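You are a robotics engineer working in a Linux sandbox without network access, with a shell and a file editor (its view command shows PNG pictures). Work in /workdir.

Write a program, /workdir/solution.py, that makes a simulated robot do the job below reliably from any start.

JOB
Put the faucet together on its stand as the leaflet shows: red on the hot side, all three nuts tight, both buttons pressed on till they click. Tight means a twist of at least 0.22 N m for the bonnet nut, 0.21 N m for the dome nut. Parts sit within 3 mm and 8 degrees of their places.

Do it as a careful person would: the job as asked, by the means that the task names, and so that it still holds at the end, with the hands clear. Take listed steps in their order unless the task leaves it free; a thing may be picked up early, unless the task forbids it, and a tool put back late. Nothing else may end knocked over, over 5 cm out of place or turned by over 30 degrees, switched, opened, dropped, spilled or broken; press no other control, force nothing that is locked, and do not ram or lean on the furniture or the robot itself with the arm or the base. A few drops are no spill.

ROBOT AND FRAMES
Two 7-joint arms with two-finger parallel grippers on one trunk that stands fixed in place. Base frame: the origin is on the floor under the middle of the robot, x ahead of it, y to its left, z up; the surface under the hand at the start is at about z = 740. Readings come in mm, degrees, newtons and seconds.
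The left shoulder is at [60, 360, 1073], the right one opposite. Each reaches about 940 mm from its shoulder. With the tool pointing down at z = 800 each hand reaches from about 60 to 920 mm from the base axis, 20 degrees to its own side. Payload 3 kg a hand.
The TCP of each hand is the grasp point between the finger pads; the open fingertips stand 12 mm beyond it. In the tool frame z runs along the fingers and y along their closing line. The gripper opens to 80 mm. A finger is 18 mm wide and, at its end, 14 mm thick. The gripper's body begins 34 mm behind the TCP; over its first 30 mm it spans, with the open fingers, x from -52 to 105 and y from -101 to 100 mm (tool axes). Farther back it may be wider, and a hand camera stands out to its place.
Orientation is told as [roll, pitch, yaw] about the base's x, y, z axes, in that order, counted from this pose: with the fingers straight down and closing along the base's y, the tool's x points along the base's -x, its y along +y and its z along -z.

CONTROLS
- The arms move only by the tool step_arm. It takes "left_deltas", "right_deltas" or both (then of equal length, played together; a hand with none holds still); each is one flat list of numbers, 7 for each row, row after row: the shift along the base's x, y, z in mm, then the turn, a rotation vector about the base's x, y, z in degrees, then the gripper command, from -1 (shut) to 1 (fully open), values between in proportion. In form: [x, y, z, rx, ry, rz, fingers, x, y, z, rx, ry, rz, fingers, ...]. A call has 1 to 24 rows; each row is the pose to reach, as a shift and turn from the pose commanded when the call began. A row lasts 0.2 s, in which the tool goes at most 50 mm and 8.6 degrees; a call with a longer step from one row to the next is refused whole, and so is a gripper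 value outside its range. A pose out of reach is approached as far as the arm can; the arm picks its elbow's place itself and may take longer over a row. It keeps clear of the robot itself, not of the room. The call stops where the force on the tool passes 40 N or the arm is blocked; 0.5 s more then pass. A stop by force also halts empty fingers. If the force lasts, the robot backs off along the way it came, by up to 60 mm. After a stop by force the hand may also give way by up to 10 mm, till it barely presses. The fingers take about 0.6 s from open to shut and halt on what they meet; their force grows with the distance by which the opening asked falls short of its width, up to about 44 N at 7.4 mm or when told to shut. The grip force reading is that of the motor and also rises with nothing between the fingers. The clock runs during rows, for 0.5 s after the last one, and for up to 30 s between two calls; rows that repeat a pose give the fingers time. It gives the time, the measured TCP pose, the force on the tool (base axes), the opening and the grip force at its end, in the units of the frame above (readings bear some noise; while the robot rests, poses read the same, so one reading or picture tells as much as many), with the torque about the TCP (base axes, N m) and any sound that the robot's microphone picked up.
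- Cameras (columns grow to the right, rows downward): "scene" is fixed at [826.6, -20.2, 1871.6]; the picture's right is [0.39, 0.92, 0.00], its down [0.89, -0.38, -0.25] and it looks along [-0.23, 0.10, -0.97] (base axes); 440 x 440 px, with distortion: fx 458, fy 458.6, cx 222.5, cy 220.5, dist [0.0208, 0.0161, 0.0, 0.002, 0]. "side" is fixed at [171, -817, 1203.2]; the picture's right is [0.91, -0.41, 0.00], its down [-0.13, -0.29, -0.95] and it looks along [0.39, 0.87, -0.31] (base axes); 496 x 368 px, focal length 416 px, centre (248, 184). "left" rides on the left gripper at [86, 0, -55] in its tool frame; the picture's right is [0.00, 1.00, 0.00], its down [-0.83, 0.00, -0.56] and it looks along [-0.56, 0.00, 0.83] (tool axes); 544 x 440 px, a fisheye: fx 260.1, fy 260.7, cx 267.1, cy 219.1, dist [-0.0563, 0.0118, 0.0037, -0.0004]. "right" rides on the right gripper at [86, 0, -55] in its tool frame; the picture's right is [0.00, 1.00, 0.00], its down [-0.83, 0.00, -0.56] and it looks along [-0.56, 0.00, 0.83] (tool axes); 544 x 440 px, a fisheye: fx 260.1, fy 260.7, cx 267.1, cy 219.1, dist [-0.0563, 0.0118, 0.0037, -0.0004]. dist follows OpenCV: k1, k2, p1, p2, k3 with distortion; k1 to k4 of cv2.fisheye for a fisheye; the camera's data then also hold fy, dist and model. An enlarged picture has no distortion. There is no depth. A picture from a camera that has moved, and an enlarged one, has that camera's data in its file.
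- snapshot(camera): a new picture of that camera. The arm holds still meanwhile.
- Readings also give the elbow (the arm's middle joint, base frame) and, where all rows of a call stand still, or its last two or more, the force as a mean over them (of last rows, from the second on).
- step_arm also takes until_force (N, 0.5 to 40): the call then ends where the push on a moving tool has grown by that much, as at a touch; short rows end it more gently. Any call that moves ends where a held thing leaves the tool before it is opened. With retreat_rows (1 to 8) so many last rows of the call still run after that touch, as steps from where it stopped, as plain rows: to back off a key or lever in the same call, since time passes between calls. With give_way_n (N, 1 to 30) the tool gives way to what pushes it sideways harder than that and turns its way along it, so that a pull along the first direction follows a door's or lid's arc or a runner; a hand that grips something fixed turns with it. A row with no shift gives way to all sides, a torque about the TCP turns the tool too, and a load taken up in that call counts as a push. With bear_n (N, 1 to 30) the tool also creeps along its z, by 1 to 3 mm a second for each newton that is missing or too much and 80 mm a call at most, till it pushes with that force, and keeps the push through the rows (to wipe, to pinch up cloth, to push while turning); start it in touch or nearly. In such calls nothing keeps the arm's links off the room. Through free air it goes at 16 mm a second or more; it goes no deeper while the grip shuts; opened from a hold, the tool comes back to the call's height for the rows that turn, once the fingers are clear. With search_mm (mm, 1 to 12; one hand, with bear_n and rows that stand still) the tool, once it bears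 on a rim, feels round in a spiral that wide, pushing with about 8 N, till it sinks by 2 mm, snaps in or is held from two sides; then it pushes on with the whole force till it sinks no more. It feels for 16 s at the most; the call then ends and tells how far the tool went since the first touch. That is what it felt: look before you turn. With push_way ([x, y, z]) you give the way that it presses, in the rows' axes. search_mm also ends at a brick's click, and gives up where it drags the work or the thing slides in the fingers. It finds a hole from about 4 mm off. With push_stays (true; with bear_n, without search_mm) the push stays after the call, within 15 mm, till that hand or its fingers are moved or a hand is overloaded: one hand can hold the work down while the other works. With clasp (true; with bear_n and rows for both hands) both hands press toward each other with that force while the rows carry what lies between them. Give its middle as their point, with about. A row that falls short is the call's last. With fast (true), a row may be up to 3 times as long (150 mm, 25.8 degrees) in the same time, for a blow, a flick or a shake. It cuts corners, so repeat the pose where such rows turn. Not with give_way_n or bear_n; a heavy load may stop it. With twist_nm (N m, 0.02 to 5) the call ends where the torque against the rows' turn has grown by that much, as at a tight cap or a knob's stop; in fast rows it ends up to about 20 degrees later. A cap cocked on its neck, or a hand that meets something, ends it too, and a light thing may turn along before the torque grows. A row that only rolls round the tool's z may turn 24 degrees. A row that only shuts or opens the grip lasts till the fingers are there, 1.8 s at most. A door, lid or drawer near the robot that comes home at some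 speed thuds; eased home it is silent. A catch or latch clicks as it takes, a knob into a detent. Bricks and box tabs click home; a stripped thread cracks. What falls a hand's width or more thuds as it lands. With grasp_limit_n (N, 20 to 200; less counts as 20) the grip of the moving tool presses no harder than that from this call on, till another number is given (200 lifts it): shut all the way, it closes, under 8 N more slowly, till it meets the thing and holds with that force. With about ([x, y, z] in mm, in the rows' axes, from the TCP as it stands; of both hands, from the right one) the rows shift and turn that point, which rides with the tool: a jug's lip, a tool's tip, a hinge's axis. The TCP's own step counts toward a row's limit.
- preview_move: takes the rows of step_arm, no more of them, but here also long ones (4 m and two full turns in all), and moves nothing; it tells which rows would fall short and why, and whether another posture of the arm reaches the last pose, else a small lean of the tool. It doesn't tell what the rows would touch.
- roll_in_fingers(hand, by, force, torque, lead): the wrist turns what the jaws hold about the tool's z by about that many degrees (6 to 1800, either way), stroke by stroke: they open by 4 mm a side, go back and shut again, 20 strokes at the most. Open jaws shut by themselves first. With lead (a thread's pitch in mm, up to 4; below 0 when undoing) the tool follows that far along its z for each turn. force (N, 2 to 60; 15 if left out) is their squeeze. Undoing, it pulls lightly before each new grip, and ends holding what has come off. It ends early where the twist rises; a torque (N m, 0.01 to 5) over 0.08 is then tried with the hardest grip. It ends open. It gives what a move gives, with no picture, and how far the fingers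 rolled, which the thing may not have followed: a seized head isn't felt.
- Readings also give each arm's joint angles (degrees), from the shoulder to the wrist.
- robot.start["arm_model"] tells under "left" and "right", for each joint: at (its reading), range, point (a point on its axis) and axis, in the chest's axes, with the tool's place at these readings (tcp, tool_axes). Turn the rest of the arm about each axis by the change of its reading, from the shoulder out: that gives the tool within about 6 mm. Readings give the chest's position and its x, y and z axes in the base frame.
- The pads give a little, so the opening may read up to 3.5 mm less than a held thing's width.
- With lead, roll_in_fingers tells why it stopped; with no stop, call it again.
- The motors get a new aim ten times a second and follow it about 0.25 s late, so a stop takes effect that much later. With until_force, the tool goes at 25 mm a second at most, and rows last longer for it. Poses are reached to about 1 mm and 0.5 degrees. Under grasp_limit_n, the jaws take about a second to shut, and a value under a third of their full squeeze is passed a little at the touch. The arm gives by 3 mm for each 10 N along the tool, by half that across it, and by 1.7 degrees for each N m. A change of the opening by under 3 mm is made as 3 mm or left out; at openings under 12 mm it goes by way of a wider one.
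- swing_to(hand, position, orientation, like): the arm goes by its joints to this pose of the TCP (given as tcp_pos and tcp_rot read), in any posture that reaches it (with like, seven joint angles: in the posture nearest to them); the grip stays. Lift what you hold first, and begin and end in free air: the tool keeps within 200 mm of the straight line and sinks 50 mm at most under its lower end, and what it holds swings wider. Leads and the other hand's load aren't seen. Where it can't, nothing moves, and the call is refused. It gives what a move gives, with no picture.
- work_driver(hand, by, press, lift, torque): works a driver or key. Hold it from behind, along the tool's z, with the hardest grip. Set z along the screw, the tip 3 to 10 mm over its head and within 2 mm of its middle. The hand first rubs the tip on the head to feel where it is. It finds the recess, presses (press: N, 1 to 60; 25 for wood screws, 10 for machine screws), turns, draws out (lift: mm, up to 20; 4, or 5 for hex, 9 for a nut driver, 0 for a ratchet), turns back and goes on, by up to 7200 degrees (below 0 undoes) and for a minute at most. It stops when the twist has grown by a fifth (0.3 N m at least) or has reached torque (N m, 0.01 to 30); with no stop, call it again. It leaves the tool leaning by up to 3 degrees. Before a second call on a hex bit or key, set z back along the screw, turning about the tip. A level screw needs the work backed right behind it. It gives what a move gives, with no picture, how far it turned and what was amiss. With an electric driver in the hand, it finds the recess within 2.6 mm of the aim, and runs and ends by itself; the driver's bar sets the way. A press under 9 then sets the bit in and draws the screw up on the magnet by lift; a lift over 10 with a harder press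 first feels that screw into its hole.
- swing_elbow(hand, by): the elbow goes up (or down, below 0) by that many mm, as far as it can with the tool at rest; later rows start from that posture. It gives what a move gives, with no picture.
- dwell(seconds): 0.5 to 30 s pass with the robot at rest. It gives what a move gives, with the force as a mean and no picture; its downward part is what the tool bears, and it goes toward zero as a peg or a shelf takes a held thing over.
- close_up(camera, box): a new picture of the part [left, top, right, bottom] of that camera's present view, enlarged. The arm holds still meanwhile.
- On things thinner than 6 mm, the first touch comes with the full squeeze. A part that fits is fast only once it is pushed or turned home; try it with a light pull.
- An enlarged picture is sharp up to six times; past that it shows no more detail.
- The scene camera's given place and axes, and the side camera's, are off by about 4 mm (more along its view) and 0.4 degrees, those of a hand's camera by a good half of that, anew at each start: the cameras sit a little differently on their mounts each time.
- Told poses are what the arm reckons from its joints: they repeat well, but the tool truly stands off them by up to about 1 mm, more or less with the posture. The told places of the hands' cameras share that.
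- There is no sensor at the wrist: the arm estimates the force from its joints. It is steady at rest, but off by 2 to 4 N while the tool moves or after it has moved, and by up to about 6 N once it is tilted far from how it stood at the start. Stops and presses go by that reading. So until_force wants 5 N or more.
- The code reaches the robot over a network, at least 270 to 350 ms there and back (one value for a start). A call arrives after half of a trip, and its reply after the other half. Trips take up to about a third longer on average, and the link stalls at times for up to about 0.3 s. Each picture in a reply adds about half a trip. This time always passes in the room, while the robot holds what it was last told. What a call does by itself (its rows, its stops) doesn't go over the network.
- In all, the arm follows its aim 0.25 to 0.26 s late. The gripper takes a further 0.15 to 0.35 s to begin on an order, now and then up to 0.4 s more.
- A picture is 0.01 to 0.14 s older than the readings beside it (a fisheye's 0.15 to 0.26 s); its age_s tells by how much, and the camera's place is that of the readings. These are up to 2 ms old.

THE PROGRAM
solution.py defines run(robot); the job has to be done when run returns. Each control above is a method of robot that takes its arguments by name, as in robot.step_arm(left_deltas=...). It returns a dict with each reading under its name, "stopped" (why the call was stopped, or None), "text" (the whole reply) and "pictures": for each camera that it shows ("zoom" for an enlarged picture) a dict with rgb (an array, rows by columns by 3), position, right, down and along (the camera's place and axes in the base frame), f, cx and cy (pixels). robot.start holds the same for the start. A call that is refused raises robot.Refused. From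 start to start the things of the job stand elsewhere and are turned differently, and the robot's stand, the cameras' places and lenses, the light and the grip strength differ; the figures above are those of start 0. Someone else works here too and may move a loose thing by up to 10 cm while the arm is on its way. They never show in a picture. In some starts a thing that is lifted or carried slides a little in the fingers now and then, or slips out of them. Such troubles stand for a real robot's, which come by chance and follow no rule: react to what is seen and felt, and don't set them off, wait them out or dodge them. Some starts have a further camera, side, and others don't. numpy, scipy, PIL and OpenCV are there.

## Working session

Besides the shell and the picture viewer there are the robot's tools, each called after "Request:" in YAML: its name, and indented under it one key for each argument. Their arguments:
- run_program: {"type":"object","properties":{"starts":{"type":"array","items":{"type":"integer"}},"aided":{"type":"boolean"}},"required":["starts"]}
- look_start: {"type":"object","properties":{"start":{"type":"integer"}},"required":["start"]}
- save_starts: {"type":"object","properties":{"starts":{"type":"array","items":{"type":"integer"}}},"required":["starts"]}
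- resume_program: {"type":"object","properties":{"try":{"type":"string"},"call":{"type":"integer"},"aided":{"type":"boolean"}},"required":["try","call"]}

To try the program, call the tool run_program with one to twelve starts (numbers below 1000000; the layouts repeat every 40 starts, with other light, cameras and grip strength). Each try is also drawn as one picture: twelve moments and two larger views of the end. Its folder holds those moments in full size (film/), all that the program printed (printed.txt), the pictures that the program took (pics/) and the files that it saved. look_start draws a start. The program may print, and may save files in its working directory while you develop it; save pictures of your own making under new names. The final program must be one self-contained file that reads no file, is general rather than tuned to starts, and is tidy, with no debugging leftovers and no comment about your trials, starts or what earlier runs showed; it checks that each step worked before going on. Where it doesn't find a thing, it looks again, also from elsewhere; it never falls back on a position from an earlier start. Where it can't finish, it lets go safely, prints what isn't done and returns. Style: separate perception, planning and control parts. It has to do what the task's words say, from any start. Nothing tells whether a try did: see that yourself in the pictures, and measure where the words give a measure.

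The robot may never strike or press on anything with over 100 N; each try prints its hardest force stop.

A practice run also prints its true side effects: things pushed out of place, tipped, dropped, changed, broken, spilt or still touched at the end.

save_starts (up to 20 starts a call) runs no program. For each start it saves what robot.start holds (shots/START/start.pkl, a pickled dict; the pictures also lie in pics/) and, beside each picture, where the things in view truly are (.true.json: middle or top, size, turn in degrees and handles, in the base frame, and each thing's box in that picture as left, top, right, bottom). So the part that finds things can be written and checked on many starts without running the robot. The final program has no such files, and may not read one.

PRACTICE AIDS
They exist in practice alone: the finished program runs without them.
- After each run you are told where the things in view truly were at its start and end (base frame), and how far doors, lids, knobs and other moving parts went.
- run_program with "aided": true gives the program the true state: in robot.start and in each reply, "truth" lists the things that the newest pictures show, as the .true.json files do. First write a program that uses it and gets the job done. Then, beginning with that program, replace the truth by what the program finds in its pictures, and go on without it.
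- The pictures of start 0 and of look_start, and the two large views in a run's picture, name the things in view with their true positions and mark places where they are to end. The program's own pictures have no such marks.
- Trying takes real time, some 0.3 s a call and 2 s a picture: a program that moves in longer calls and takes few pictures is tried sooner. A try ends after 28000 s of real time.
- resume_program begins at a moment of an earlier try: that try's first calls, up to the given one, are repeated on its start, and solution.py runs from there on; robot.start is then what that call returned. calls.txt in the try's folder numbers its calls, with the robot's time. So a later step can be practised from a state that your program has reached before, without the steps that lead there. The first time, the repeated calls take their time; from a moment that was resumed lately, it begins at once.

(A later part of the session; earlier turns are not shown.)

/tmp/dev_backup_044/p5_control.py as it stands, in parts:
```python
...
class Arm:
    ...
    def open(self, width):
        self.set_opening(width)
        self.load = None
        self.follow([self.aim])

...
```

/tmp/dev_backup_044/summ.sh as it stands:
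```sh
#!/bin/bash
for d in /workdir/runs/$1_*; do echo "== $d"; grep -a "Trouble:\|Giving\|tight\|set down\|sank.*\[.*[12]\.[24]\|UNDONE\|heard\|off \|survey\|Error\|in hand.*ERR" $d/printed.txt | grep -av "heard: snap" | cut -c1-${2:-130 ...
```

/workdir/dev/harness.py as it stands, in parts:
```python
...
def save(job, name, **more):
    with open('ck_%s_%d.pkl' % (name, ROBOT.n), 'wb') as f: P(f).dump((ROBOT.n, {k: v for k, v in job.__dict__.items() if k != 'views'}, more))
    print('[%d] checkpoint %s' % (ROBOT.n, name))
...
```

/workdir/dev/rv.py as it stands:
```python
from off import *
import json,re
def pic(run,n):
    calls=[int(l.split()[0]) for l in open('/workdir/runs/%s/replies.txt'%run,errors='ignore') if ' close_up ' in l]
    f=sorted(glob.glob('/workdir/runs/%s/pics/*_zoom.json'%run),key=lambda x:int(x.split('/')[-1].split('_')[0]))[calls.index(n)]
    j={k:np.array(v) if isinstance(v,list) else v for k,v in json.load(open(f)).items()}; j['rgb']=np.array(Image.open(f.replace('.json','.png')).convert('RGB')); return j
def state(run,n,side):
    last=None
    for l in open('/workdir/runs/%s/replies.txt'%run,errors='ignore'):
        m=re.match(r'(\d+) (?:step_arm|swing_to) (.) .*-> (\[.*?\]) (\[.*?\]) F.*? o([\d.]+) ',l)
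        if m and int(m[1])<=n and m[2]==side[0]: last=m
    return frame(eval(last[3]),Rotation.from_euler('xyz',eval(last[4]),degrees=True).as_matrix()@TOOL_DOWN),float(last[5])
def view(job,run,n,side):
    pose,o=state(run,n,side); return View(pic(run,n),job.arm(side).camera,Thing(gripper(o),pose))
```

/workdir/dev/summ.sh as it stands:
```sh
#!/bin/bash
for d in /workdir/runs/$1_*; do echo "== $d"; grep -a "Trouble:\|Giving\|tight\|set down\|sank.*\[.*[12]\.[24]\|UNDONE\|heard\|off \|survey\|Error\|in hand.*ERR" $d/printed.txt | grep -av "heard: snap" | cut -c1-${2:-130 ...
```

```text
                                                                                                                                                                                                                                                                                                                                                                                                                                                                                                                                                                                                                                                                                                                                                                                                                                                                                                                                                                                                                                                                                                                                                                                                                                                                                                                                                                                                                                                                                                                                                                                                                                                                                                                                                                                                                                                                         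                                                                                                                                                                                                                                                                                                                                                                                                                                                                                                                                                                                                                                                                      
UNDONE ['the gasket', 'the deck plate'] clock 772.2

start 16: the program ran to its end; ended at 2062 s after 1200 calls; force stops 0; side effects: none; picture: runs/046_start16/film.png
truly, at the start (base frame, mm): deck gasket middle [675.0, 331.0, 759.0], turned -87.0 degrees; deck plate middle [918.0, 368.0, 747.0], turned -95.0 degrees; valve seat middle [803.0, 56.0, 745.0], turned 59.0 degrees; red cartridge middle [581.0, 416.0, 770.0], turned -113.0 degrees; trim sleeve middle [640.0, -244.0, 755.0], turned 2.0 degrees; faucet handle middle [574.0, -195.0, 752.0], turned -92.0 degrees; valve seat middle [494.0, -9.0, 745.0], turned 179.0 degrees; blue cartridge middle [769.0, 454.0, 770.0], turned -80.0 degrees; trim sleeve middle [881.0, 23.0, 755.0], turned -23.0 degrees; faucet handle middle [740.0, -350.0, 752.0], turned 123.0 degrees; faucet spout middle [784.0, 154.0, 753.0], turned -160.0 degrees; lift rod middle [881.0, -163.0, 810.0], turned -106.0 degrees; bonnet nut middle [451.0, 236.0, 748.0], turned 16.0 degrees; red index button middle [576.0, -91.0, 745.0], turned 132.0 degrees; bonnet nut middle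 [589.0, 196.0, 748.0], turned -93.0 degrees; blue index button middle [877.0, -234.0, 745.0], turned 145.0 degrees
truly, at the end (base frame, mm): deck gasket middle [679.0, 50.0, 791.0], turned -90.0 degrees; deck plate middle [679.0, 50.0, 800.0], turned -90.0 degrees; valve seat middle [675.0, -1.0, 799.0], turned 121.0 degrees; red cartridge middle [676.0, 101.0, 833.0], turned -129.0 degrees; trim sleeve middle [676.0, -1.0, 818.0], turned 33.0 degrees; faucet handle middle [676.0, 101.0, 845.0], turned -60.0 degrees; valve seat middle [675.0, 101.0, 799.0], turned -156.0 degrees; blue cartridge middle [675.0, -2.0, 833.0], turned -142.0 degrees; trim sleeve middle [676.0, 101.0, 818.0], turned -128.0 degrees; faucet handle middle [676.0, -2.0, 845.0], turned 165.0 degrees; faucet spout middle [632.0, 50.0, 839.0], turned -91.0 degrees; lift rod middle [700.0, 50.0, 836.0], turned -127.0 degrees; bonnet nut middle [675.0, -1.0, 819.0], turned -9.0 degrees; red index button middle [676.0, 101.0, 864.0], turned 162.0 degrees; bonnet nut middle [675.0, 101.0, 820.0], turned -122.0 degrees; blue index button middle [675.0, -2.0, 864.0], turned -125.0 degrees
                                                                                                                                                                                                                                                                                                                                                                                                                                                                                                                                                                                                                                                                                                                                                                                                                                                                                                                                                                                                                                                                                                                                                                                                                                                                 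                                                                                                                                                                                                                                                                                                                                                                                                                                                                                                                                                                                                                                                                                                                                                                                                                                                                                                                                                                                                                                                                                                                                                                                                                                                                                                           
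UNDONE [] clock 2061.5

start 17: the program ran to its end; ended at 1513 s after 852 calls; force stops 0; side effects: none; picture: runs/046_start17/film.png
truly, at the start (base frame, mm): deck gasket middle [710.0, 374.0, 759.0], turned -65.0 degrees; deck plate middle [850.0, 459.0, 757.0], turned 5.0 degrees; valve seat middle [724.0, 204.0, 745.0], turned 73.0 degrees; red cartridge middle [587.0, 442.0, 770.0], turned -51.0 degrees; trim sleeve middle [480.0, 117.0, 755.0], turned 16.0 degrees; faucet handle middle [809.0, 31.0, 752.0], turned -127.0 degrees; valve seat middle [537.0, 1.0, 745.0], turned -92.0 degrees; blue cartridge middle [801.0, 147.0, 770.0], turned 77.0 degrees; trim sleeve middle [550.0, -281.0, 755.0], turned -168.0 degrees; faucet handle middle [628.0, -371.0, 752.0], turned 171.0 degrees; faucet spout middle [398.0, -67.0, 753.0], turned -163.0 degrees; lift rod middle [721.0, -131.0, 810.0], turned -77.0 degrees; bonnet nut middle [514.0, 424.0, 748.0], turned 69.0 degrees; red index button middle [896.0, -230.0, 745.0], turned -177.0 degrees; bonnet nut middle [728.0, 71.0, 748.0], turned 1.0 degrees; blue index button middle [528.0, -134.0, 745.0], turned 96.0 degrees
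truly, at the end (base frame, mm): deck gasket middle [629.0, 99.0, 792.0], turned -90.0 degrees; deck plate middle [629.0, 100.0, 800.0], turned -90.0 degrees; valve seat middle [624.0, 49.0, 799.0], turned 159.0 degrees; red cartridge middle [625.0, 150.0, 833.0], turned -81.0 degrees; trim sleeve middle [409.0, 79.0, 755.0], turned 16.0 degrees; faucet handle middle [449.0, 199.0, 752.0], turned 135.0 degrees; valve seat middle [625.0, 151.0, 799.0], turned -155.0 degrees; blue cartridge middle [626.0, 49.0, 833.0], turned 77.0 degrees; trim sleeve middle [550.0, -281.0, 755.0], turned -168.0 degrees; faucet handle middle [628.0, -371.0, 752.0], turned 171.0 degrees; faucet spout middle [412.0, -54.0, 762.0], turned 151.0 degrees; lift rod middle [721.0, -131.0, 810.0], turned -77.0 degrees; bonnet nut middle [625.0, 151.0, 820.0], turned 7.0 degrees; red index button middle [450.0, -200.0, 745.0], turned -87.0 degrees; bonnet nut middle [625.0, 49.0, 820.0], turned 80.0 degrees; blue index button middle [528.0, -134.0, 745.0], turned 96.0 degrees
                                                                                                                                                                                                                                                                                                                                                                                                                                                                                                                                                                                                                                                                                                                                                                                                                                                                                                                                                                                                                                                                                                                                                                                                                                                                                                                                                                                    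                                                                                                                                                                                                                                                                                                                                                                                                                                                                                                                                                                                                                                                                                                                                                                                                                                                                                                                                                                                                                                                                                                                                                             
UNDONE ['the spout', 'the dome nut'] clock 1512.6

start 18: the program ran to its end; ended at 1924 s after 1119 calls; force stops 0; side effects: none; picture: runs/046_start18/film.png
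truly, at the start (base frame, mm): deck gasket middle [685.0, 308.0, 759.0], turned -102.0 degrees; deck plate middle [792.0, -36.0, 747.0], turned 70.0 degrees; valve seat middle [436.0, 37.0, 745.0], turned 178.0 degrees; red cartridge middle [419.0, 170.0, 770.0], turned -172.0 degrees; trim sleeve middle [797.0, -339.0, 755.0], turned 134.0 degrees; faucet handle middle [497.0, -139.0, 752.0], turned 31.0 degrees; valve seat middle [525.0, -4.0, 745.0], turned 88.0 degrees; blue cartridge middle [731.0, 172.0, 770.0], turned 9.0 degrees; trim sleeve middle [608.0, -296.0, 755.0], turned -5.0 degrees; faucet handle middle [721.0, -283.0, 752.0], turned -53.0 degrees; faucet spout middle [653.0, -182.0, 760.0], turned 4.0 degrees; lift rod middle [800.0, -188.0, 810.0], turned -92.0 degrees; bonnet nut middle [530.0, 286.0, 748.0], turned 113.0 degrees; red index button middle [470.0, -222.0, 745.0], turned -4.0 degrees; bonnet nut middle [818.0, 126.0, 748.0], turned -52.0 degrees; blue index button middle [487.0, -305.0, 745.0], turned 46.0 degrees
truly, at the end (base frame, mm): deck gasket middle [629.0, -1.0, 791.0], turned -90.0 degrees; deck plate middle [629.0, 0.0, 800.0], turned -90.0 degrees; valve seat middle [625.0, 50.0, 799.0], turned -162.0 degrees; red cartridge middle [625.0, 51.0, 833.0], turned 167.0 degrees; trim sleeve middle [626.0, -51.0, 818.0], turned 179.0 degrees; faucet handle middle [625.0, 51.0, 845.0], turned 46.0 degrees; valve seat middle [624.0, -51.0, 799.0], turned 134.0 degrees; blue cartridge middle [625.0, -51.0, 833.0], turned -21.0 degrees; trim sleeve middle [626.0, 51.0, 818.0], turned 115.0 degrees; faucet handle middle [625.0, -51.0, 845.0], turned -46.0 degrees; faucet spout middle [582.0, 0.0, 839.0], turned -91.0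 degrees; lift rod middle [649.0, -2.0, 836.0], turned -60.0 degrees; bonnet nut middle [625.0, 51.0, 819.0], turned 69.0 degrees; red index button middle [625.0, 51.0, 864.0], turned 41.0 degrees; bonnet nut middle [625.0, -51.0, 820.0], turned -84.0 degrees; blue index button middle [625.0, -51.0, 864.0], turned 61.0 degrees
                                                                                                                                                                                                                                                                                                                                                                                                                                                                                                                                                                                                                                                                                                                                                                                                                                                                                                                                                                                                                                                                                                                                                                                                                                                                                                                                                                                                                                                                                                                                                                                                                                                                                                                                                                                                                                                                                                                                                                                                                                                                                                                                                       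                                                                                                                                                                                                                                                                                                                                                                                                                     
UNDONE [] clock 1924.1

start 19: the program ran to its end; ended at 941 s after 434 calls; force stops 1, the hardest at 40 N; side effects: none; picture: runs/046_start19/film.png
truly, at the start (base frame, mm): deck gasket middle [646.0, 374.0, 759.0], turned -86.0 degrees; deck plate middle [541.0, 406.0, 747.0], turned 84.0 degrees; valve seat middle [454.0, 243.0, 745.0], turned -3.0 degrees; red cartridge middle [758.0, 207.0, 770.0], turned 135.0 degrees; trim sleeve middle [885.0, -205.0, 755.0], turned -82.0 degrees; faucet handle middle [569.0, -252.0, 752.0], turned -111.0 degrees; valve seat middle [408.0, 67.0, 745.0], turned 54.0 degrees; blue cartridge middle [769.0, 153.0, 770.0], turned 40.0 degrees; trim sleeve middle [466.0, -102.0, 755.0], turned -128.0 degrees; faucet handle middle [587.0, -327.0, 752.0], turned 98.0 degrees; faucet spout middle [776.0, 43.0, 753.0], turned -178.0 degrees; lift rod middle [741.0, -117.0, 810.0], turned -90.0 degrees; bonnet nut middle [832.0, 192.0, 748.0], turned -32.0 degrees; red index button middle [701.0, -300.0, 745.0], turned 114.0 degrees; bonnet nut middle [603.0, 501.0, 748.0], turned 27.0 degrees; blue index button middle [828.0, -172.0, 745.0], turned 67.0 degrees
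truly, at the end (base frame, mm): deck gasket middle [628.0, 100.0, 808.0], turned -90.0 degrees; deck plate middle [541.0, 406.0, 747.0], turned 84.0 degrees; valve seat middle [454.0, 243.0, 745.0], turned -3.0 degrees; red cartridge middle [758.0, 207.0, 770.0], turned 135.0 degrees; trim sleeve middle [885.0, -205.0, 755.0], turned -82.0 degrees; faucet handle middle [569.0, -252.0, 752.0], turned -111.0 degrees; valve seat middle [408.0, 67.0, 745.0], turned 54.0 degrees; blue cartridge middle [769.0, 153.0, 770.0], turned 40.0 degrees; trim sleeve middle [466.0, -102.0, 755.0], turned -128.0 degrees; faucet handle middle [587.0, -327.0, 752.0], turned 98.0 degrees; faucet spout middle [776.0, 43.0, 753.0], turned -178.0 degrees; lift rod middle [741.0, -117.0, 810.0], turned -90.0 degrees; bonnet nut middle [832.0, 192.0, 748.0], turned -32.0 degrees; red index button middle [701.0, -300.0, 745.0], turned 114.0 degrees; bonnet nut middle [603.0, 501.0, 748.0], turned 27.0 degrees; blue index button middle [828.0, -172.0, 745.0], turned 67.0 degrees
                                                                                                                                                                                                                                                                                                                                                                                                                                                                                                                                                                                                                                                                                                                                                                                                                                                                                                                                                                                                                                                                                                                                                                                                                                                                                                                                                                               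                                                                                                                                                                                                                                                                                                                                                                                                                                                                                                                                                                                                                                                                                                                                                                                                                                                                                                                                                                                                                                                                                                                                                                
UNDONE ['the gasket', 'the deck plate'] clock 940.4
```

```bash
cd /workdir/dev; for s in 15 19; do echo "== $s"; grep -av "^ *$" ../runs/046_start$s/printed.txt | cut -c1-170 | head -48; done
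```

```text
== 15
[11]   off [-1.8 -2.6 -0.2] [-0.1  -0.1  -0.08]
[31] calibrated right stand@[625.1 -98.5 790. ] y0.1 t0.0 s0.85 6
[45] calibrated left stand@[624.6 -99.7 790. ] y0.3 t0.0 s0.86 6
[45] survey; missing [] 3
[45] pick gasket@[692.5 180.4 758.4] y-0.7 t1.4 s0.64 left yaw -91 lean 1 cost 4.15
[53]   gripped 54.20 38.8
[54]   in hand gasket@[692.8 181.3 758.1] y-0.6 t0.1 s0.80 shift [ 0.53 -0.22 -0.1 ] turn 0.22 err [-0.7  0.3 -0.4] tilt 0
[57]   in hand gasket@[625.  -98.6 876.5] y0.1 t0.4 s0.71 shift [0.16 0.04 0.12] turn 0.14 err [-0.6  0.4 -0. ] tilt 0
[65]   aligned 3 [ 0.11  0.16 -0.52] [-0.21  0.23  0.04]
[68]     drive [ 0.41  0.66 -0.62] [-1.7  0.6  0.4]
[68]   sank to 68.38 [0. 0. 0.]
[80]     drive [ 0.61 -0.44  0.98] [-7.5  7.4 31.9]
[81]   released at 29.68 clicks 0
[88]     drive [-0.65 -0.73 32.75] [-4.9  0.7  6.2]
[89]   pressed the gasket left 28.75 clicks 0 ERR [ -0.4   2.5 -29.5] tilt 0
[95]     drive [-0.75 -0.63 21.45] [-2.9 -0.5  0.7]
[96]   pressed the gasket left 17.45 clicks 0 ERR [  0.6   1.5 -18.5] tilt 13
[102]     drive [ 0.05 -0.93 20.05] [-6.9  1.7  3.2]
[103]   pressed the gasket left 16.05 clicks 0 ERR [  0.6   1.5 -17.5] tilt 14
[109]     drive [ 0.75 -0.73 20.05] [-5.2 -0.3  5.3]
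[110]   pressed the gasket left 16.05 clicks 0 ERR [  0.6   1.5 -17.5] tilt 14
Trouble: the gasket is not home.
[110] TROUBLE 
[112] pick gasket@[625.1 -98.5 806.1] y0.1 t0.0 s0.00 right yaw 90 lean 12 cost 5.92
Trouble: the gasket has moved.
[117] TROUBLE 2.00 times; it has an f, cx and cy of its own
[121] pick gasket@[625.5 -99.4 806.9] y-1.0 t13.8 s0.00 left yaw -93 lean 15 cost 5.94
[130]   gripped 53.80 39.1
[131]   in hand gasket@[624.9 -99.8 806.4] y-0.9 t13.5 s0.87 shift [-0.09 -0.15 -0.01] turn 0.03 err [-0.  -0.  -0.4] tilt 14
Trouble: the left arm was stopped: stopped in row 2 (left hand): the force on the tool passed its limit at 44 N (the readings are from after the stop); the commanded pose
[132] TROUBLE stops so far: 1, the hardest at 44 N | stopped in row 2 (left hand): the force on the tool passed its limit at 44 N (the readings are from after the stop); 
Trouble: the left arm was stopped: stopped in row 3 (left hand): the held thing left the tool; the commanded pose is now the measured one.
[133] TROUBLE stops so far: 1, the hardest at 44 N | stopped in row 3 (left hand): the held thing left the tool; the commanded pose is now the measured one
[153] survey; missing ['gasket'] 3
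[171] survey; missing ['gasket'] 3
Trouble: no hand can take the gasket.
[171] TROUBLE 1.26 times; it has an f, cx and cy of its own
[191] survey; missing ['gasket'] 3
[192]   off [1.3 2.4 0.5] [-0.   0.1  0.4]
[210] survey; missing ['gasket'] 3
Trouble: no hand can take the gasket.
[210] TROUBLE 1.26 times; it has an f, cx and cy of its own
[217]   off [0.5 6.1 0.4] [ 0.1 -0.3  0.2]
[218]   off [0.4 6.2 0.1] [ 0.1 -0.3  0.1]
Trouble: the left arm fell short of a pose.
[218] TROUBLE left hand out of reach, approached as far as the arm can: row 1 (row 1: joint 1 at its end (1 is at the shoulder); short by 6.0 mm and 0.0 degrees) | stops 
[221]   unwound [163.8 -69.3 -91.2  62.2 -71.3  98.4  47.3] [ 12.   38.2  16.5  65.8 -10.6  77.3  27.4]
[238] survey; missing ['gasket'] 3
== 19
[30] calibrated right stand@[623.5  99.7 790. ] y-0.1 t0.0 s0.86 6
[44] calibrated left stand@[624.9  99.8 790. ] y-0.1 t0.0 s0.90 6
[44] survey; missing [] 3
[44] pick gasket@[642.6 373.5 758. ] y4.5 t0.1 s0.80 left yaw -86 lean 0 cost 4.01
[52]   gripped 54.60 31.9
[53]   in hand gasket@[642.1 372.9 758.3] y4.3 t0.3 s0.72 shift [-0.55  0.2   0.1 ] turn 0.17 err [-0.4 -0.8 -0.2] tilt 0
[56]   in hand gasket@[625.  101.5 875.9] y-0.3 t0.1 s0.73 shift [ 0.33 -0.09  0.23] turn 0.08 err [-0.5 -0.5  0.4] tilt 0
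[60]   aligned 1 [ 0.06 -0.1  -0.81] [-0.05  0.07 -0.18]
[63]     drive [ 0.06  0.3  -0.71] [-1.8 -2.4  0. ]
[63]   sank to 68.29 [0. 0. 0.]
[75]     drive [ 0.26 -0.2   0.69] [-9.3 -0.3 26.5]
[76]   released at 29.39 clicks 0
[86]     drive [-0.52  1.04 20.15] [1.8 1.4 0.4]
[87]   pressed the gasket right 16.15 clicks 0 ERR [ -1.   -0.3 -18.5] tilt 13
[94]     drive [ 0.28 -0.06 18.15] [-2.4 -8.4 33.8]
[96]   pressed the gasket right 14.65 clicks 0 ERR [ -1.   -0.3 -16.5] tilt 14
[102]     drive [-1.02  0.94 18.15] [0.4 1.  4. ]
[103]   pressed the gasket right 14.15 clicks 0 ERR [ -1.   -0.3 -16.5] tilt 14
[110]     drive [ 0.48  0.24 17.85] [-2.8 -8.1 34.8]
[112]   pressed the gasket right 14.35 clicks 0 ERR [ -1.   -0.3 -15.5] tilt 14
Trouble: the gasket is not home.
[112] TROUBLE stops so far: 1, the hardest at 40 N
[114] pick gasket@[623.5  99.7 804.4] y-0.1 t0.0 s0.00 left yaw -90 lean 12 cost 5.97
Trouble: the gasket has moved.
[119] TROUBLE 1.98 times; it has an f, cx and cy of its own
[122] pick gasket@[625.2 100.6 805.2] y0.9 t13.7 s0.00 right yaw 93 lean 15 cost 6.34
[131]   gripped 54.20 31.7
[132]   in hand gasket@[624.1 100.1 805. ] y1.0 t14.0 s0.69 shift [-0.78  0.5   0.4 ] turn 0.25 err [-0.9  0.3  0.2] tilt 14
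Trouble: the right arm was stopped: stopped in row 2 (right hand): the held thing left the tool; the commanded pose is now the measured one.
[133] TROUBLE stops so far: 1, the hardest at 40 N | stopped in row 2 (right hand): the held thing left the tool; the commanded pose is now the measured one
[154] survey; missing ['gasket'] 3
[172] survey; missing ['gasket'] 3
Trouble: no hand can take the gasket.
[172] TROUBLE 1.27 times; it has an f, cx and cy of its own
[192] survey; missing ['gasket'] 3
[210] survey; missing ['gasket'] 3
Trouble: no hand can take the gasket.
[210] TROUBLE 1.27 times; it has an f, cx and cy of its own
[230] survey; missing ['gasket'] 3
[248] survey; missing ['gasket'] 3
Trouble: no hand can take the gasket.
[248] TROUBLE 1.27 times; it has an f, cx and cy of its own
[269] survey; missing ['gasket'] 3
[287] survey; missing ['gasket'] 3
Trouble: no hand can take the gasket.
[287] TROUBLE 1.27 times; it has an f, cx and cy of its own
[307] survey; missing ['gasket'] 3
[325] survey; missing ['gasket'] 3
```

```bash
cd /workdir/dev; ls -la /workdir/solution.py; ./summ.sh 046 150 14 | grep -v "^\[.*tight" | head -110
```

```text
-rw-r--r-- 1 agent agent 109184 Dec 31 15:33 /workdir/solution.py
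== /workdir/runs/046_start10
[44] survey; missing [] 3
[93] set down at [407.  -99.5 740. ]
[225] set down at [430.02 -40.   740.  ]
[245] set down at [530.   -40.03 740.  ]
[265] set down at [430. 140. 740.]
[505] survey; missing [] 3
Trouble: the fingers missed the spout.
[709]   off [-2.2  0.3 32. ] [-0.05 -0.01  0.28]
Trouble: the left arm fell short of a pose.
[728] survey; missing [] 3
[741] set down at [ 450.31 -151.32  755.83]
[742]   off [236.91 200.95 103.39] [ -0.9    2.13 -10.43]
== /workdir/runs/046_start11
[44] survey; missing [] 3
[55] set down at [448.07 297.65 741.3 ]
[101]   off [-2.7   1.5  -1.05] [-0.02 -1.13  0.08]
[115] set down at [452.35 298.07 740.  ]
[217] set down at [430.   0. 740.]
[269]   in hand red cartridge@[843.1  77.9 772. ] y-0.0 t0.2 s0.65 shift [-0.11  0.44 -1.74] turn 0.00 ERR [-0.9  1.9  2.5] tilt 0
[269] set down at [429.98  -0.03 740.  ]
[290] set down at [538.68 219.69 755.83]
[366]   off [ 3.4  -2.6  -0.43] [-0.4  -0.4  -0.01]
Trouble: the fingers met something beside the spout.
[685] set down at [478.68  99.69 755.83]
== /workdir/runs/046_start12
[44] survey; missing [] 3
Trouble: the spout has moved.
[245] set down at [450.    -0.03 740.  ]
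[263] set down at [ 450. -100.  740.]
[265]   in hand trim sleeve@[ 449.3 -100.8  798.9] y60.0 t0.2 s0.88 shift [-1.33  0.01  0.89] turn 0.00 ERR [-0.8 -2.8 -1.1] tilt 0
[284]   in hand handle@[ 921.6 -319.5  769.6] y23.0 t0.2 s0.62 shift [-0.01 -1.43  0.38] turn 0.00 ERR [ 1.6 -2.5 -0.4] tilt 0
[284] set down at [449.98 200.   740.  ]
[517]   in hand bonnet nut@[675.7  -4.3 875.8] y-15.3 t0.2 s0.88 shift [-2.27 -0.    1.26] turn 0.00 ERR [ 0.7 -3.3 -0.2] tilt 0
Trouble: the bonnet nut on the cold side does not get tight.
Giving up: 12 tries were not enough.
UNDONE ['the bonnet nut on the cold side', 'the spout'] clock 3286.3
== /workdir/runs/046_start14
[44] survey; missing [] 3
[99]   off [-0.6   3.8  -1.25] [ 0.1  -0.96  0.14]
[113] set down at [ 408.07 -242.35  740.  ]
[116]   in hand deck plate@[ 409.3 -240.2  798. ] y59.9 t2.2 s0.27 shift [ 2.74 -0.2   2.16] turn 1.89 ERR [0.8 1.7 6.1] tilt 4
Trouble: the valve seat is not where it was.
[232] survey; missing [] 3
[246] set down at [490. -20. 740.]
Trouble: the valve seat is not where it was.
[283] survey; missing [] 3
[324] set down at [ 462.31 -193.25  755.83]
   [383] heard: thud | stops so far: 1, the hardest at 40 N | stopped in row 7 (left hand
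Trouble: the left arm was stopped: stopped in row 7 (left hand): the held thing left the tool; the commanded pose is now the measured one.
[383] TROUBLE heard: thud | stops so far: 1, the hardest at 40 N | stopped in row 7 (left hand): the held thing left the tool; the commanded pose is n
[402] survey; missing [] 3
== /workdir/runs/046_start15
[11]   off [-1.8 -2.6 -0.2] [-0.1  -0.1  -0.08]
[45] survey; missing [] 3
Trouble: the gasket is not home.
Trouble: the gasket has moved.
Trouble: the left arm was stopped: stopped in row 2 (left hand): the force on the tool passed its limit at 44 N (the readings are from after the stop)
Trouble: the left arm was stopped: stopped in row 3 (left hand): the held thing left the tool; the commanded pose is now the measured one.
[153] survey; missing ['gasket'] 3
[171] survey; missing ['gasket'] 3
Trouble: no hand can take the gasket.
[191] survey; missing ['gasket'] 3
[192]   off [1.3 2.4 0.5] [-0.   0.1  0.4]
[210] survey; missing ['gasket'] 3
Trouble: no hand can take the gasket.
[217]   off [0.5 6.1 0.4] [ 0.1 -0.3  0.2]
== /workdir/runs/046_start16
[44] survey; missing [] 3
[96] set down at [ 412.85 -158.93  740.18]
Trouble: the left arm was stopped: stopped in row 4 (left hand): the held thing left the tool; the commanded pose is now the measured one.
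[117] survey; missing [] 3
[127]   in hand deck plate@[904.3 326.8 741.4] y6.2 t0.5 s0.57 shift [ 0.49 -0.57 -0.62] turn 0.49 ERR [-2.1  2.1  1.4] tilt 0
[129]   in hand deck plate@[904.4 326.  771.6] y6.3 t0.7 s0.65 shift [-0.51 -0.11 -0.08] turn 0.18 ERR [-1.   2.4  1.6] tilt 0
[129] set down at [ 410.5 -157.   740. ]
[132]   in hand deck plate@[ 410.7 -157.2  800.1] y-90.0 t0.2 s0.63 shift [ 0.72 -0.63  0.67] turn 0.31 ERR [1.7 2.3 1.1] tilt 1
[211] set down at [450.   0. 740.]
[277] set down at [450.     0.03 740.  ]
[299] set down at [450. 120. 740.]
Trouble: the right arm was stopped: stopped in row 2 (right hand): the held thing left the tool; the commanded pose is now the measured one.
[541] survey; missing [] 3
== /workdir/runs/046_start17
[44] survey; missing [] 3
[109] set down at [408.93 282.85 740.  ]
[112]   in hand deck plate@[406.5 281.  797.3] y-59.8 t2.4 s0.37 shift [-1.55 -0.14  3.53] turn 2.41 ERR [-3.  -2.2  2.3] tilt 4
[242] set down at [410.  80. 740.]
[260] set down at [450.02 200.   740.  ]
[280] set down at [ 450.   -199.97  740.  ]
[517] survey; missing [] 3
Trouble: the spout has moved.
   [688] heard: thud | stopped in row 6 (left hand): the held thing left the tool; the co
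Trouble: the left arm was stopped: stopped in row 6 (left hand): the held thing left the tool; the commanded pose is now the measured one.
[688] TROUBLE heard: thud | stopped in row 6 (left hand): the held thing left the tool; the commanded pose is now the measured one
[707] survey; missing [] 3
== /workdir/runs/046_start18
[44] survey; missing [] 3
[103] set down at [413.  359.5 740. ]
[223] set down at [458.68 -60.31 759.84]
[246] set down at [450.  60. 740.]
[334]   off [2.8  3.5  0.38] [-0.7  -0.9  -0.39]
[841]   off [-0.38 -6.07 20.75] [ 0.14  0.04 -0.56]
Trouble: the right arm fell short of a pose.
[844]   off [   0.9   -1.2 -108.2] [-0.05 -0.09  0.1 ]
Trouble: the right arm fell short of a pose.
[846]   off [  0.3  -1.5 -93. ] [ 0.   0.  -0.3]
Trouble: the right arm fell short of a pose.
== /workdir/runs/046_start19
[44] survey; missing [] 3
Trouble: the gasket is not home.
Trouble: the gasket has moved.
```

```bash
cd /workdir/dev; cat rep.sh; ./rep.sh 046_start15 76 104 200 40; echo; for s in 10 11 12 14 16 17 18; do grep -a "pressed the gasket\|released at 2[89]" ../runs/046_start$s/printed.txt | cut -c1-100 | head -4 | tr '\n' '|'; echo; done
```

```text
#!/bin/bash
# rep.sh run_dir from to
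awk -v a=$2 -v b=$3 '$1+0>=a && $1+0<=b && $2!="close_up"' /workdir/runs/$1/replies.txt | sed "s/step_arm //; s/ j\[[^]]*\]//; s/o(\([0-9.]*\), \[[^]]*\])/o\1/; s/stops so far[^|]*|\?//; s/'until_force'/uf/; s/'grasp_limit_n': 200.0/G/; s/stopped in row \([0-9]*\) ([a-z]* hand): the force on the tool changed.*/UF\1/; s/, /,/g; s/\.0\b//g" | cut -c1-${4:-150} | head -${5:-30}
76 l rows1 [0,0.2,-1.2,0,0,0,-1] {uf: 11.4} -> [629,-100.6,831.6] [0.3,-0.3,-89.4] F[-4.3,4.7,24.7] o54.2 
77 l rows1 [0,0,-1.2,0,0,0,-1] {uf: 9.7} -> [629,-100.6,831.5] [0.3,-0.3,-89.4] F[-5.1,5.2,26.3] o54.2 
78 l rows1 [0,0,-1.1,0,0,0,-1] {uf: 8.1} -> [628.9,-100.6,831.4] [0.3,-0.3,-89.4] F[-5.8,6.1,28.2] o54.2 
79 l rows1 [0,0,-1,0,0,0,-1] {uf: 6.2} -> [628.9,-100.6,831.4] [0.4,-0.3,-89.4] F[-6.8,6.8,30.2] o54.2 
80 l rows1 [0,0,-1,0,0,0,-1] {uf: 5} -> [628.9,-100.6,831.4] [0.4,-0.3,-89.4] F[-7.5,7.4,31.9] o54.2 
81 l rows1 [2.4,-2.2,20.1,0,0,0,-1] {} -> [629,-100.6,831.4] [0,-0.2,-89.4] F[-1.3,2.7,-0.5] o54.2 
82 l rows1 [0,0,0,0,0,0,0.6] {} -> [629,-100.6,831.4] [0,-0.2,-89.4] F[-1.6,1.4,-0.7] o63.4 
83 l rows4 [0,0,78.7,0,0,0,0.6] {} -> [628.9,-99.7,910.4] [0,-0.2,-89.4] F[-1.4,0,-0.6] o63.4 
84 l rows13 [-6.3,-0.2,-27.4,38.6,-29.2,-71.2,-0.5] {} -> [622.3,-101.3,882.6] [0.1,45.1,-164.8] F[-3.1,0.8,-1.3] o21 
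85 l rows3 [0.2,0.6,-37.2,0,0.1,0.1,-0.5] {} -> [623.4,-100.2,845.8] [0.1,45.1,-164.7] F[-3.1,1.5,-0.9] o21 
86 l rows7 [-1.1,-0.1,-10.2,0,0.1,0,-0.5] {uf: 34} -> [622.1,-100.3,836.9] [0.2,45.1,-164.6] F[-5,1.6,5.1] o21 
87 l rows7 [0.3,0,-10,0,0,0,-0.5] {uf: 28} -> [622,-100.3,836.5] [0.3,45.4,-164.6] F[-8.8,7.1,22.4] o21 
88 l rows7 [0.4,0,-10,0,0,0,-0.5] {uf: 10.7} -> [621.9,-101,836.6] [-0.1,45.4,-164.9] F[-4.9,0.7,6.2] o21 UF5
89 l rows4 [0,0,76.2,0,0,0,-0.5] {} -> [621.1,-99.6,911.3] [0,44.8,-164.8] F[-2.6,0.3,0.3] o21 
90 l rows2 [1.2,-0.4,-29.1,0,-0.1,0,-0.5] {} -> [622,-101.1,883.6] [0.1,45,-164.7] F[-3.4,1.3,1.1] o21 
91 l rows3 [0.3,0.5,-37.8,0,0,0,-0.5] {} -> [622.5,-100.8,845.2] [0.1,44.9,-164.8] F[-2.9,0.3,-0.4] o21 
92 l rows7 [0.1,0.7,-9.8,0.1,-0,0.1,-0.5] {uf: 34} -> [622.9,-99.4,836.9] [-0.2,45.4,-164.9] F[-2.2,0.6,3.7] o20.8 
93 l rows7 [-0.2,-0.6,-10,0,0,0,-0.5] {uf: 29.9} -> [623.2,-102.3,836.3] [0.2,45.7,-164.7] F[-2.9,1.4,20.4] o21 
94 l rows7 [-0.5,0.8,-10,0,0,0,-0.5] {uf: 13.2} -> [622.2,-102,827.5] [0.5,45.7,-164.6] F[-5.9,2.2,20.8] o21 
95 l rows7 [0.2,0.8,-10,0,0,0,-0.5] {uf: 12.8} -> [621.8,-100.9,825.3] [0.1,45.8,-164.8] F[-2.9,-0.5,0.7] o20.8 UF6
96 l rows5 [0,0,87.5,0,0,0,-0.5] {} -> [622.1,-99.6,911.4] [-0.3,45.2,-164.8] F[-1.6,-0.7,-1] o21 
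97 l rows2 [0.6,-0.3,-29.1,-0.2,0.1,-0.1,-0.5] {} -> [622.7,-99.6,883.5] [-0.1,45.4,-164.6] F[-3.1,1.6,0.8] o21 
98 l rows3 [-0.1,-0.4,-37.7,-0.1,0.2,-0.1,-0.5] {} -> [622.8,-100.8,844.8] [0.1,44.9,-164.5] F[-4,1.4,-0.1] o21 
99 l rows7 [-0.3,0.7,-9.6,0.1,-0,-0.1,-0.5] {uf: 34} -> [622.5,-99.8,834.6] [0.1,44.8,-165] F[-2.8,0,-0.8] o21 
100 l rows7 [0,-0.3,-10,0,0,0,-0.5] {uf: 34.7} -> [622.8,-99.8,825.9] [0.1,44.9,-165] F[-3.9,0.3,0.8] o21 
101 l rows7 [-0.2,-0.3,-10,0,0,0,-0.5] {uf: 33.1} -> [623.1,-100,825.1] [-0.1,45.2,-165] F[-6.9,6.2,18.6] o21.1 
102 l rows7 [-0.4,-0.2,-10,0,0,0,-0.5] {uf: 15.3} -> [622.6,-101.2,823.9] [-0.1,45.1,-165.1] F[-6.9,1.7,3.2] o21 UF7
103 l rows5 [0,0,89,0,0,0,-0.5] {} -> [623.4,-100.4,911.4] [0,45.1,-165] F[-3.5,0.5,-0.1] o21 
104 l rows2 [-0.5,0.1,-29.1,-0,0.1,0.2,-0.5] {} -> [622.7,-100.9,883.3] [0.1,45.2,-164.8] F[-2.8,1.2,0.3] o21 

[65]   released at 28.16 clicks 0|[80]   pressed the gasket right 0.15 clicks 0 err [-0.8 -0.3  0.5] tilt 0|
[84]   released at 29.20 clicks 0|[102]   pressed the gasket right -0.05 clicks 0 err [-0.2  0.7  0.5] tilt 0|
[90]   pressed the gasket right 0.25 clicks 0 err [1.  1.5 0.5] tilt 0|
[78]   released at 29.69 clicks 0|[88]   pressed the gasket right 18.25 clicks 0 ERR [  0.4  -1.  -18.5] tilt 13|[100]   pressed the gasket right 1.05 clicks 0 err [-0.6 -1.   0.5] tilt 0|
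[66]   released at 28.34 clicks 0|[83]   pressed the gasket right 0.45 clicks 0 err [ 0.8 -0.4  0.5] tilt 0|
[79]   released at 29.72 clicks 0|[96]   pressed the gasket right -0.45 clicks 0 err [-0.3 -0.4  0.5] tilt 0|
[77]   released at 29.65 clicks 0|[92]   pressed the gasket right 0.05 clicks 0 err [0.1 0.6 0.5] tilt 0|
```

```bash
cd /workdir/dev; ./rep.sh 046_start19 72 96 200 40; ls ../runs/046_start19/ | head -30; ls ../runs/046_start19/film
```

```text
72 l rows1 [0,0.1,-0.7,0,0,0,-1] {uf: 14.4} -> [628.5,100.1,830.6] [0.7,0.4,-89.9] F[-5.6,-0.4,21.6] o54.6 
73 l rows1 [0,0,-0.7,0,0,0,-1] {uf: 12.4} -> [628.5,100.1,830.6] [0.7,0.3,-89.9] F[-8.6,-0.8,24.5] o54.6 
74 l rows1 [0,0,-0.7,0,0,0,-1] {uf: 9.5} -> [628.5,100.1,830.6] [0.7,0.3,-89.9] F[-8.5,-0.5,24.3] o54.6 
75 l rows1 [0,0,-0.7,0,0,0,-1] {uf: 9.7} -> [628.5,100.1,830.6] [0.7,0.3,-89.9] F[-9.3,-0.3,26.5] o54.6 
76 l rows1 [2.1,-2,14.3,0,0,0,-1] {} -> [628.5,100.1,830.6] [0.3,0.6,-89.9] F[-2.5,0.2,-0.1] o54.6 
77 l rows1 [0,0,0,0,0,0,0.6] {} -> [628.5,100,830.6] [0.3,0.6,-89.9] F[-3.1,-0.5,-0.2] o63.5 
78 l rows4 [0,0,79.5,0,0,0,0.6] {} -> [628.3,100.9,909.9] [0.3,0.6,-89.9] F[-1.3,-1.5,1.5] o63.5 
79 l rows13 [-248.4,419.4,150,-0.6,-0.3,89.9,0.6] {} -> [379.7,519.5,1060.1] [-0.2,0,0.2] F[-0.7,-2,1.1] o63.5 
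80 r rows20 [219.1,564,-133.7,-54.5,-0.1,141.8,-0.5] {} -> [599.5,43.6,926.8] [-12.8,38.9,145.3] F[2.7,0.8,-0.3] o21.1 
81 r rows3 [21.9,56.4,-43.4,-10.9,-1.3,11,-0.5] {} -> [621,100.5,882.8] [-0.2,45,164.7] F[1.1,0.3,0.5] o21.1 
82 r rows3 [0.3,-0.1,-37.6,-0.1,0,0.1,-0.5] {} -> [621.1,100.7,845.9] [-0.2,45,164.7] F[2.6,0.2,-2.1] o21.1 
83 r rows7 [0.4,-0.6,-10.4,-0.1,0,0.1,-0.5] {uf: 34} -> [622.4,99.8,836.5] [0.1,44.7,165.3] F[1.3,0.2,3.6] o20.8 
84 r rows7 [-0.7,0.3,-10,0,0,0,-0.5] {uf: 28.3} -> [621.4,100.7,832.9] [-0.3,45.3,165] F[1.8,-1.2,15] o20.8 
85 r rows7 [0,-0.3,-10,0,0,0,-0.5] {uf: 16.9} -> [621.5,100.6,826] [-0.1,45.5,165] F[1.5,-4.3,21.8] o21.1 
86 r rows7 [-0.1,-0.2,-10,0,0,0,-0.5] {uf: 10.1} -> [620.9,101.3,824] [0.4,45.6,165.5] F[1.8,1.4,0.4] o21.1  stopped in row 6 (right hand): the force on the tool passed its limit at 40 N (the readings
87 r rows5 [0,0,89,0,0,0,-0.5] {} -> [622,101.2,912.6] [0.2,45.5,165.3] F[1,0,-0.5] o21.1 
88 r rows3 [-0.1,-1,-29.9,0.3,0.5,-0.2,-0.5] {} -> [621.8,100.3,882.2] [0.1,45,165.2] F[1.7,0.9,-0.4] o21.1 
89 r rows3 [-0.2,-0,-37.2,0,-0,-0.1,-0.5] {} -> [621.3,100.4,845.9] [0.1,45,165.2] F[0.2,0,-0.6] o21.1 
90 r rows7 [0.2,-0.2,-10.4,0,-0,-0.1,-0.5] {uf: 34} -> [622,100.3,835.5] [0.1,45,164.7] F[0.3,0.7,0] o21.1 
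91 r rows7 [-0.4,-0,-10,0,0,0,-0.5] {uf: 33.4} -> [621.7,100,825.5] [0.1,44.9,164.7] F[1.5,-0.1,-0.6] o21.1 
92 r rows7 [-0.2,0.2,-10,0,0,0,-0.5] {uf: 34} -> [621.7,100.2,824] [0.3,45.4,164.8] F[-1.4,-5.4,16.6] o21.4 
93 r rows7 [-0.2,0,-10,0,0,0,-0.5] {uf: 16.8} -> [621.7,100.2,822.3] [0.5,45.8,164.9] F[-2.3,-8,32.4] o21.4 
94 r rows1 [-0.2,0,-0.4,0,0,0,-0.5] {uf: 5} -> [621.7,100.2,822] [0.6,45.9,165] F[-2.4,-8.4,33.8] o21.4 
95 r rows1 [1.2,-0.2,17.2,0,0,0,-0.5] {} -> [621.7,100,822.5] [0.4,45,164.9] F[2.1,0.1,0.7] o21.1 
96 r rows5 [0,0,90.8,0,0,0,-0.5] {} -> [621.2,100.1,912.2] [0.1,44.9,164.8] F[-0.7,1.3,-0.7] o21.1 
calls.txt
film
film.png
pics
printed.txt
replies.txt
solution.py
v053.jpg
v056.jpg
v132.jpg
00_0s.png
01_23s.png
02_60s.png
03_115s.png
04_165s.png
05_204s.png
06_289s.png
07_362s.png
08_519s.png
09_665s.png
10_866s.png
11_941s.png
```

```bash
cd /workdir/dev; ls ../runs/046_start19/ ../runs/046_start19/pics | grep -v json | tr '\n' ' ' | cut -c1-900; python - <<'EOF'
from rv import *
ims=[Image.fromarray(pic('046_start19',n)['rgb']).resize((440,440)) for n in (117,118,119)] if 0 else []
import re
calls=[int(l.split()[0]) for l in open('/workdir/runs/046_start19/replies.txt',errors='ignore') if ' close_up ' in l]
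print([c for c in calls if 110<c<135])
sel=[c for c in calls if 110<c<135][:6]
W=Image.new('RGB',(440*3,880))
for i,n in enumerate(sel): W.paste(Image.fromarray(pic('046_start19',n)['rgb']).resize((440,440)),(440*(i%3),440*(i//3)))
W.save('/tmp/a.jpg',quality=88)
EOF
```

```text
../runs/046_start19/: calls.txt film film.png pics printed.txt replies.txt solution.py v053.jpg v056.jpg v132.jpg  ../runs/046_start19/pics: 000_left.png 000_right.png 000_scene.png 000_side.png 003_zoom.png 006_zoom.png 009_zoom.png 011_zoom.png 015_zoom.png 018_zoom.png 020_zoom.png 023_zoom.png 026_zoom.png 028_zoom.png 031_zoom.png 033_zoom.png 036_zoom.png 038_zoom.png 044_zoom.png 046_zoom.png 049_zoom.png 051_zoom.png 054_zoom.png 056_zoom.png 059_zoom.png 060_zoom.png 062_zoom.png 067_zoom.png 071_zoom.png 145_zoom.png 146_zoom.png 153_zoom.png 154_zoom.png 156_zoom.png 160_zoom.png 168_zoom.png 170_zoom.png 173_zoom.png 175_zoom.png 178_zoom.png 180_zoom.png 182_zoom.png 185_zoom.png 189_zoom.png 191_zoom.png 193_zoom.png 195_zoom.png 199_zoom.png 201_zoom.png 203_zoom.png 205_zoom.png 211_zoom.png 213_zoom.png 215_zoom.png 217_zoom.png 221_zoom.png 223_zoom.png 225_zoom.png 227
[118, 119, 125, 126, 128, 132]
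```

View /tmp/a.jpg

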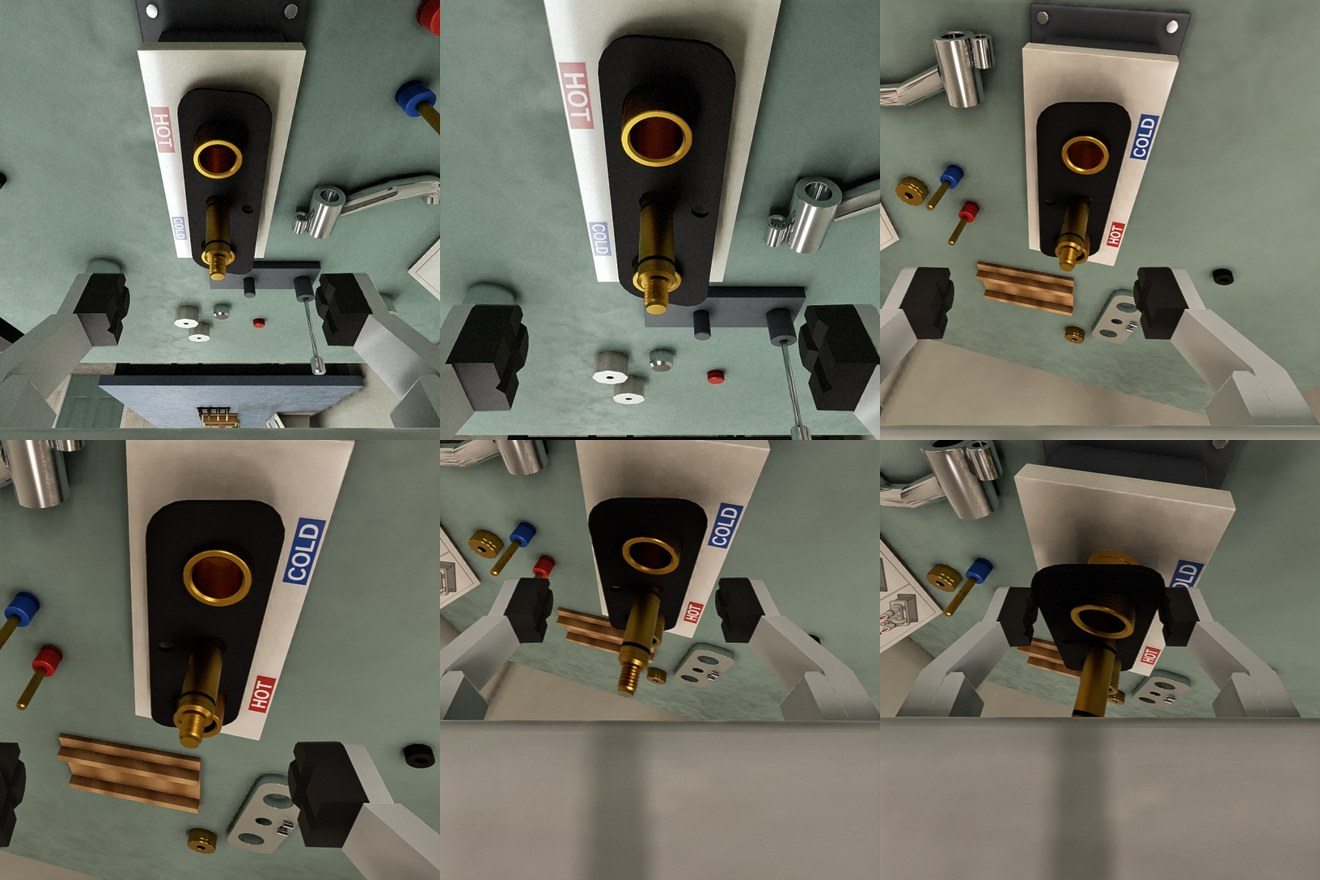

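```bash
cd /workdir/dev; echo "== 12"; grep -a -A26 "\[51[0-9]\] .*gripped" ../runs/046_start12/printed.txt | cut -c1-230 | head -40; grep -a "tight" ../runs/046_start12/printed.txt | cut -c1-200 | head -3
```

```text
== 12
[513]   gripped 35.40 24.7
[514]   in hand bonnet nut@[666.3 204.7 740.9] y3.4 t0.0 s0.89 shift [-0.11  0.16 -0.18] turn 0.00 err [ 0.3 -0.3  0.9] tilt 0
[517]   in hand bonnet nut@[675.7  -4.3 875.8] y-15.3 t0.2 s0.88 shift [-2.27 -0.    1.26] turn 0.00 ERR [ 0.7 -3.3 -0.2] tilt 0
[523]   aligned 2 [-0.12  0.04 -0.03] [-0.32  0.02  0.02]
[529]     drive [-0.02 -0.26 -0.03] [ 0.4 -0.1  0.2]
[529]   sank to 25.97 [0. 0. 0.]
[534]     drive [-0.02 -0.26  1.97] [-3.6  0.2 10.7]
[535]   released at 25.97 clicks 0
[543]     drive [ 0.73 -0.23  9.1 ] [-0.2 -4.4 11.6]
[545]   pressed the bonnet nut on the cold side right 5.10 clicks 0 ERR [ 0.4  0.5 -4.5] tilt 0
[752]   twists [-0.1   0.01 -0.22 -0.08 -0.19 -0.   -0.06 -0.06 -0.11 -0.1  -0.08 -0.07 -0.   -0.05 -0.07 -0.08 -0.14  0.02 -0.08 -0.02 -0.03 -0.1  -0.07 -0.01 -0.02 -0.06 -0.08 -0.06 -0.1  -0.11 -0.04 -0.04  0.21
  0.22  0.19  0.19 -0.01  0.26  0.04 -0.13  0.21  0.1   0.03  0.16 -0.02 -0.06  0.24  0.11 -0.02  0.17  0.17  0.02 -0.19  0.1   0.04 -0.08  0.07  0.04 -0.16  0.2   0.04 -0.09  0.17  0.01 -0.17  0.23
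  0.04 -0.11  0.17 -0.08 -0.21  0.22  0.04 -0.06  0.21  0.02 -0.12  0.15 -0.04 -0.07  0.15 -0.06 -0.05  0.21  0.04 -0.03  0.23  0.08 -0.03  0.29  0.16 -0.01  0.25  0.06 -0.16  0.09 -0.   -0.11  0.21
  0.1  -0.13  0.15  0.12  0.01  0.19 -0.03 -0.08  0.12  0.05 -0.03  0.2  -0.01 -0.11  0.19  0.08 -0.05  0.24  0.11 -0.06  0.24 -0.09  0.02  0.22  0.07 -0.14  0.07  0.12 -0.12  0.06  0.03  0.02  0.13
  0.12  0.02 -0.12  0.21  0.1   0.07  0.2  -0.04  0.06  0.12]
Trouble: the bonnet nut on the cold side does not get tight.
[752] TROUBLE 
[765]     drive [-0.17 -0.03  4.5 ] [ 1.3 -0.9  1.6]
[766]   pressed the bonnet nut on the cold side right 0.50 clicks 0 err [ 0.4  0.5 -0.5] tilt 0
[903]   twists [ 0.02  0.02  0.28  0.11  0.2   0.31  0.2   0.08  0.26  0.14  0.06  0.25  0.04  0.13  0.14  0.07  0.03  0.16  0.16  0.07  0.2   0.14 -0.05  0.21  0.06 -0.08  0.11  0.07 -0.06  0.23  0.01  0.04  0.2
 -0.08 -0.12  0.16 -0.09 -0.06  0.08  0.05  0.04  0.07 -0.01 -0.06  0.2   0.11 -0.13  0.19  0.2   0.04  0.26  0.12 -0.1   0.15 -0.   -0.13  0.17  0.1  -0.11  0.16  0.02 -0.18  0.21  0.02 -0.2   0.21
 -0.03 -0.07  0.25 -0.   -0.18  0.12  0.04 -0.11  0.2   0.11 -0.08  0.16  0.03 -0.15  0.18  0.12 -0.14  0.19  0.07 -0.11  0.05  0.04 -0.11  0.12  0.02 -0.14  0.17 -0.17 -0.16  0.01  0.03 -0.09  0.28
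 -0.01 -0.02  0.13  0.03 -0.22  0.23 -0.05 -0.06  0.21]
Trouble: the bonnet nut on the cold side does not get tight.
[903] TROUBLE 
[916]     drive [0.03 0.07 4.4 ] [-0.5 -0.3  9.9]
[918]   pressed the bonnet nut on the cold side right 0.50 clicks 0 err [ 0.4  0.5 -0.5] tilt 0
[469]   tight 1110.00 of 1368.00 [-0.22 -0.22 -0.22 -0.24 -0.18 -0.06 -0.07  0.26  0.17  0.14 -0.07  0.34] -0.10 0.14
Trouble: the bonnet nut on the cold side does not get tight.
Trouble: the bonnet nut on the cold side does not get tight.
```

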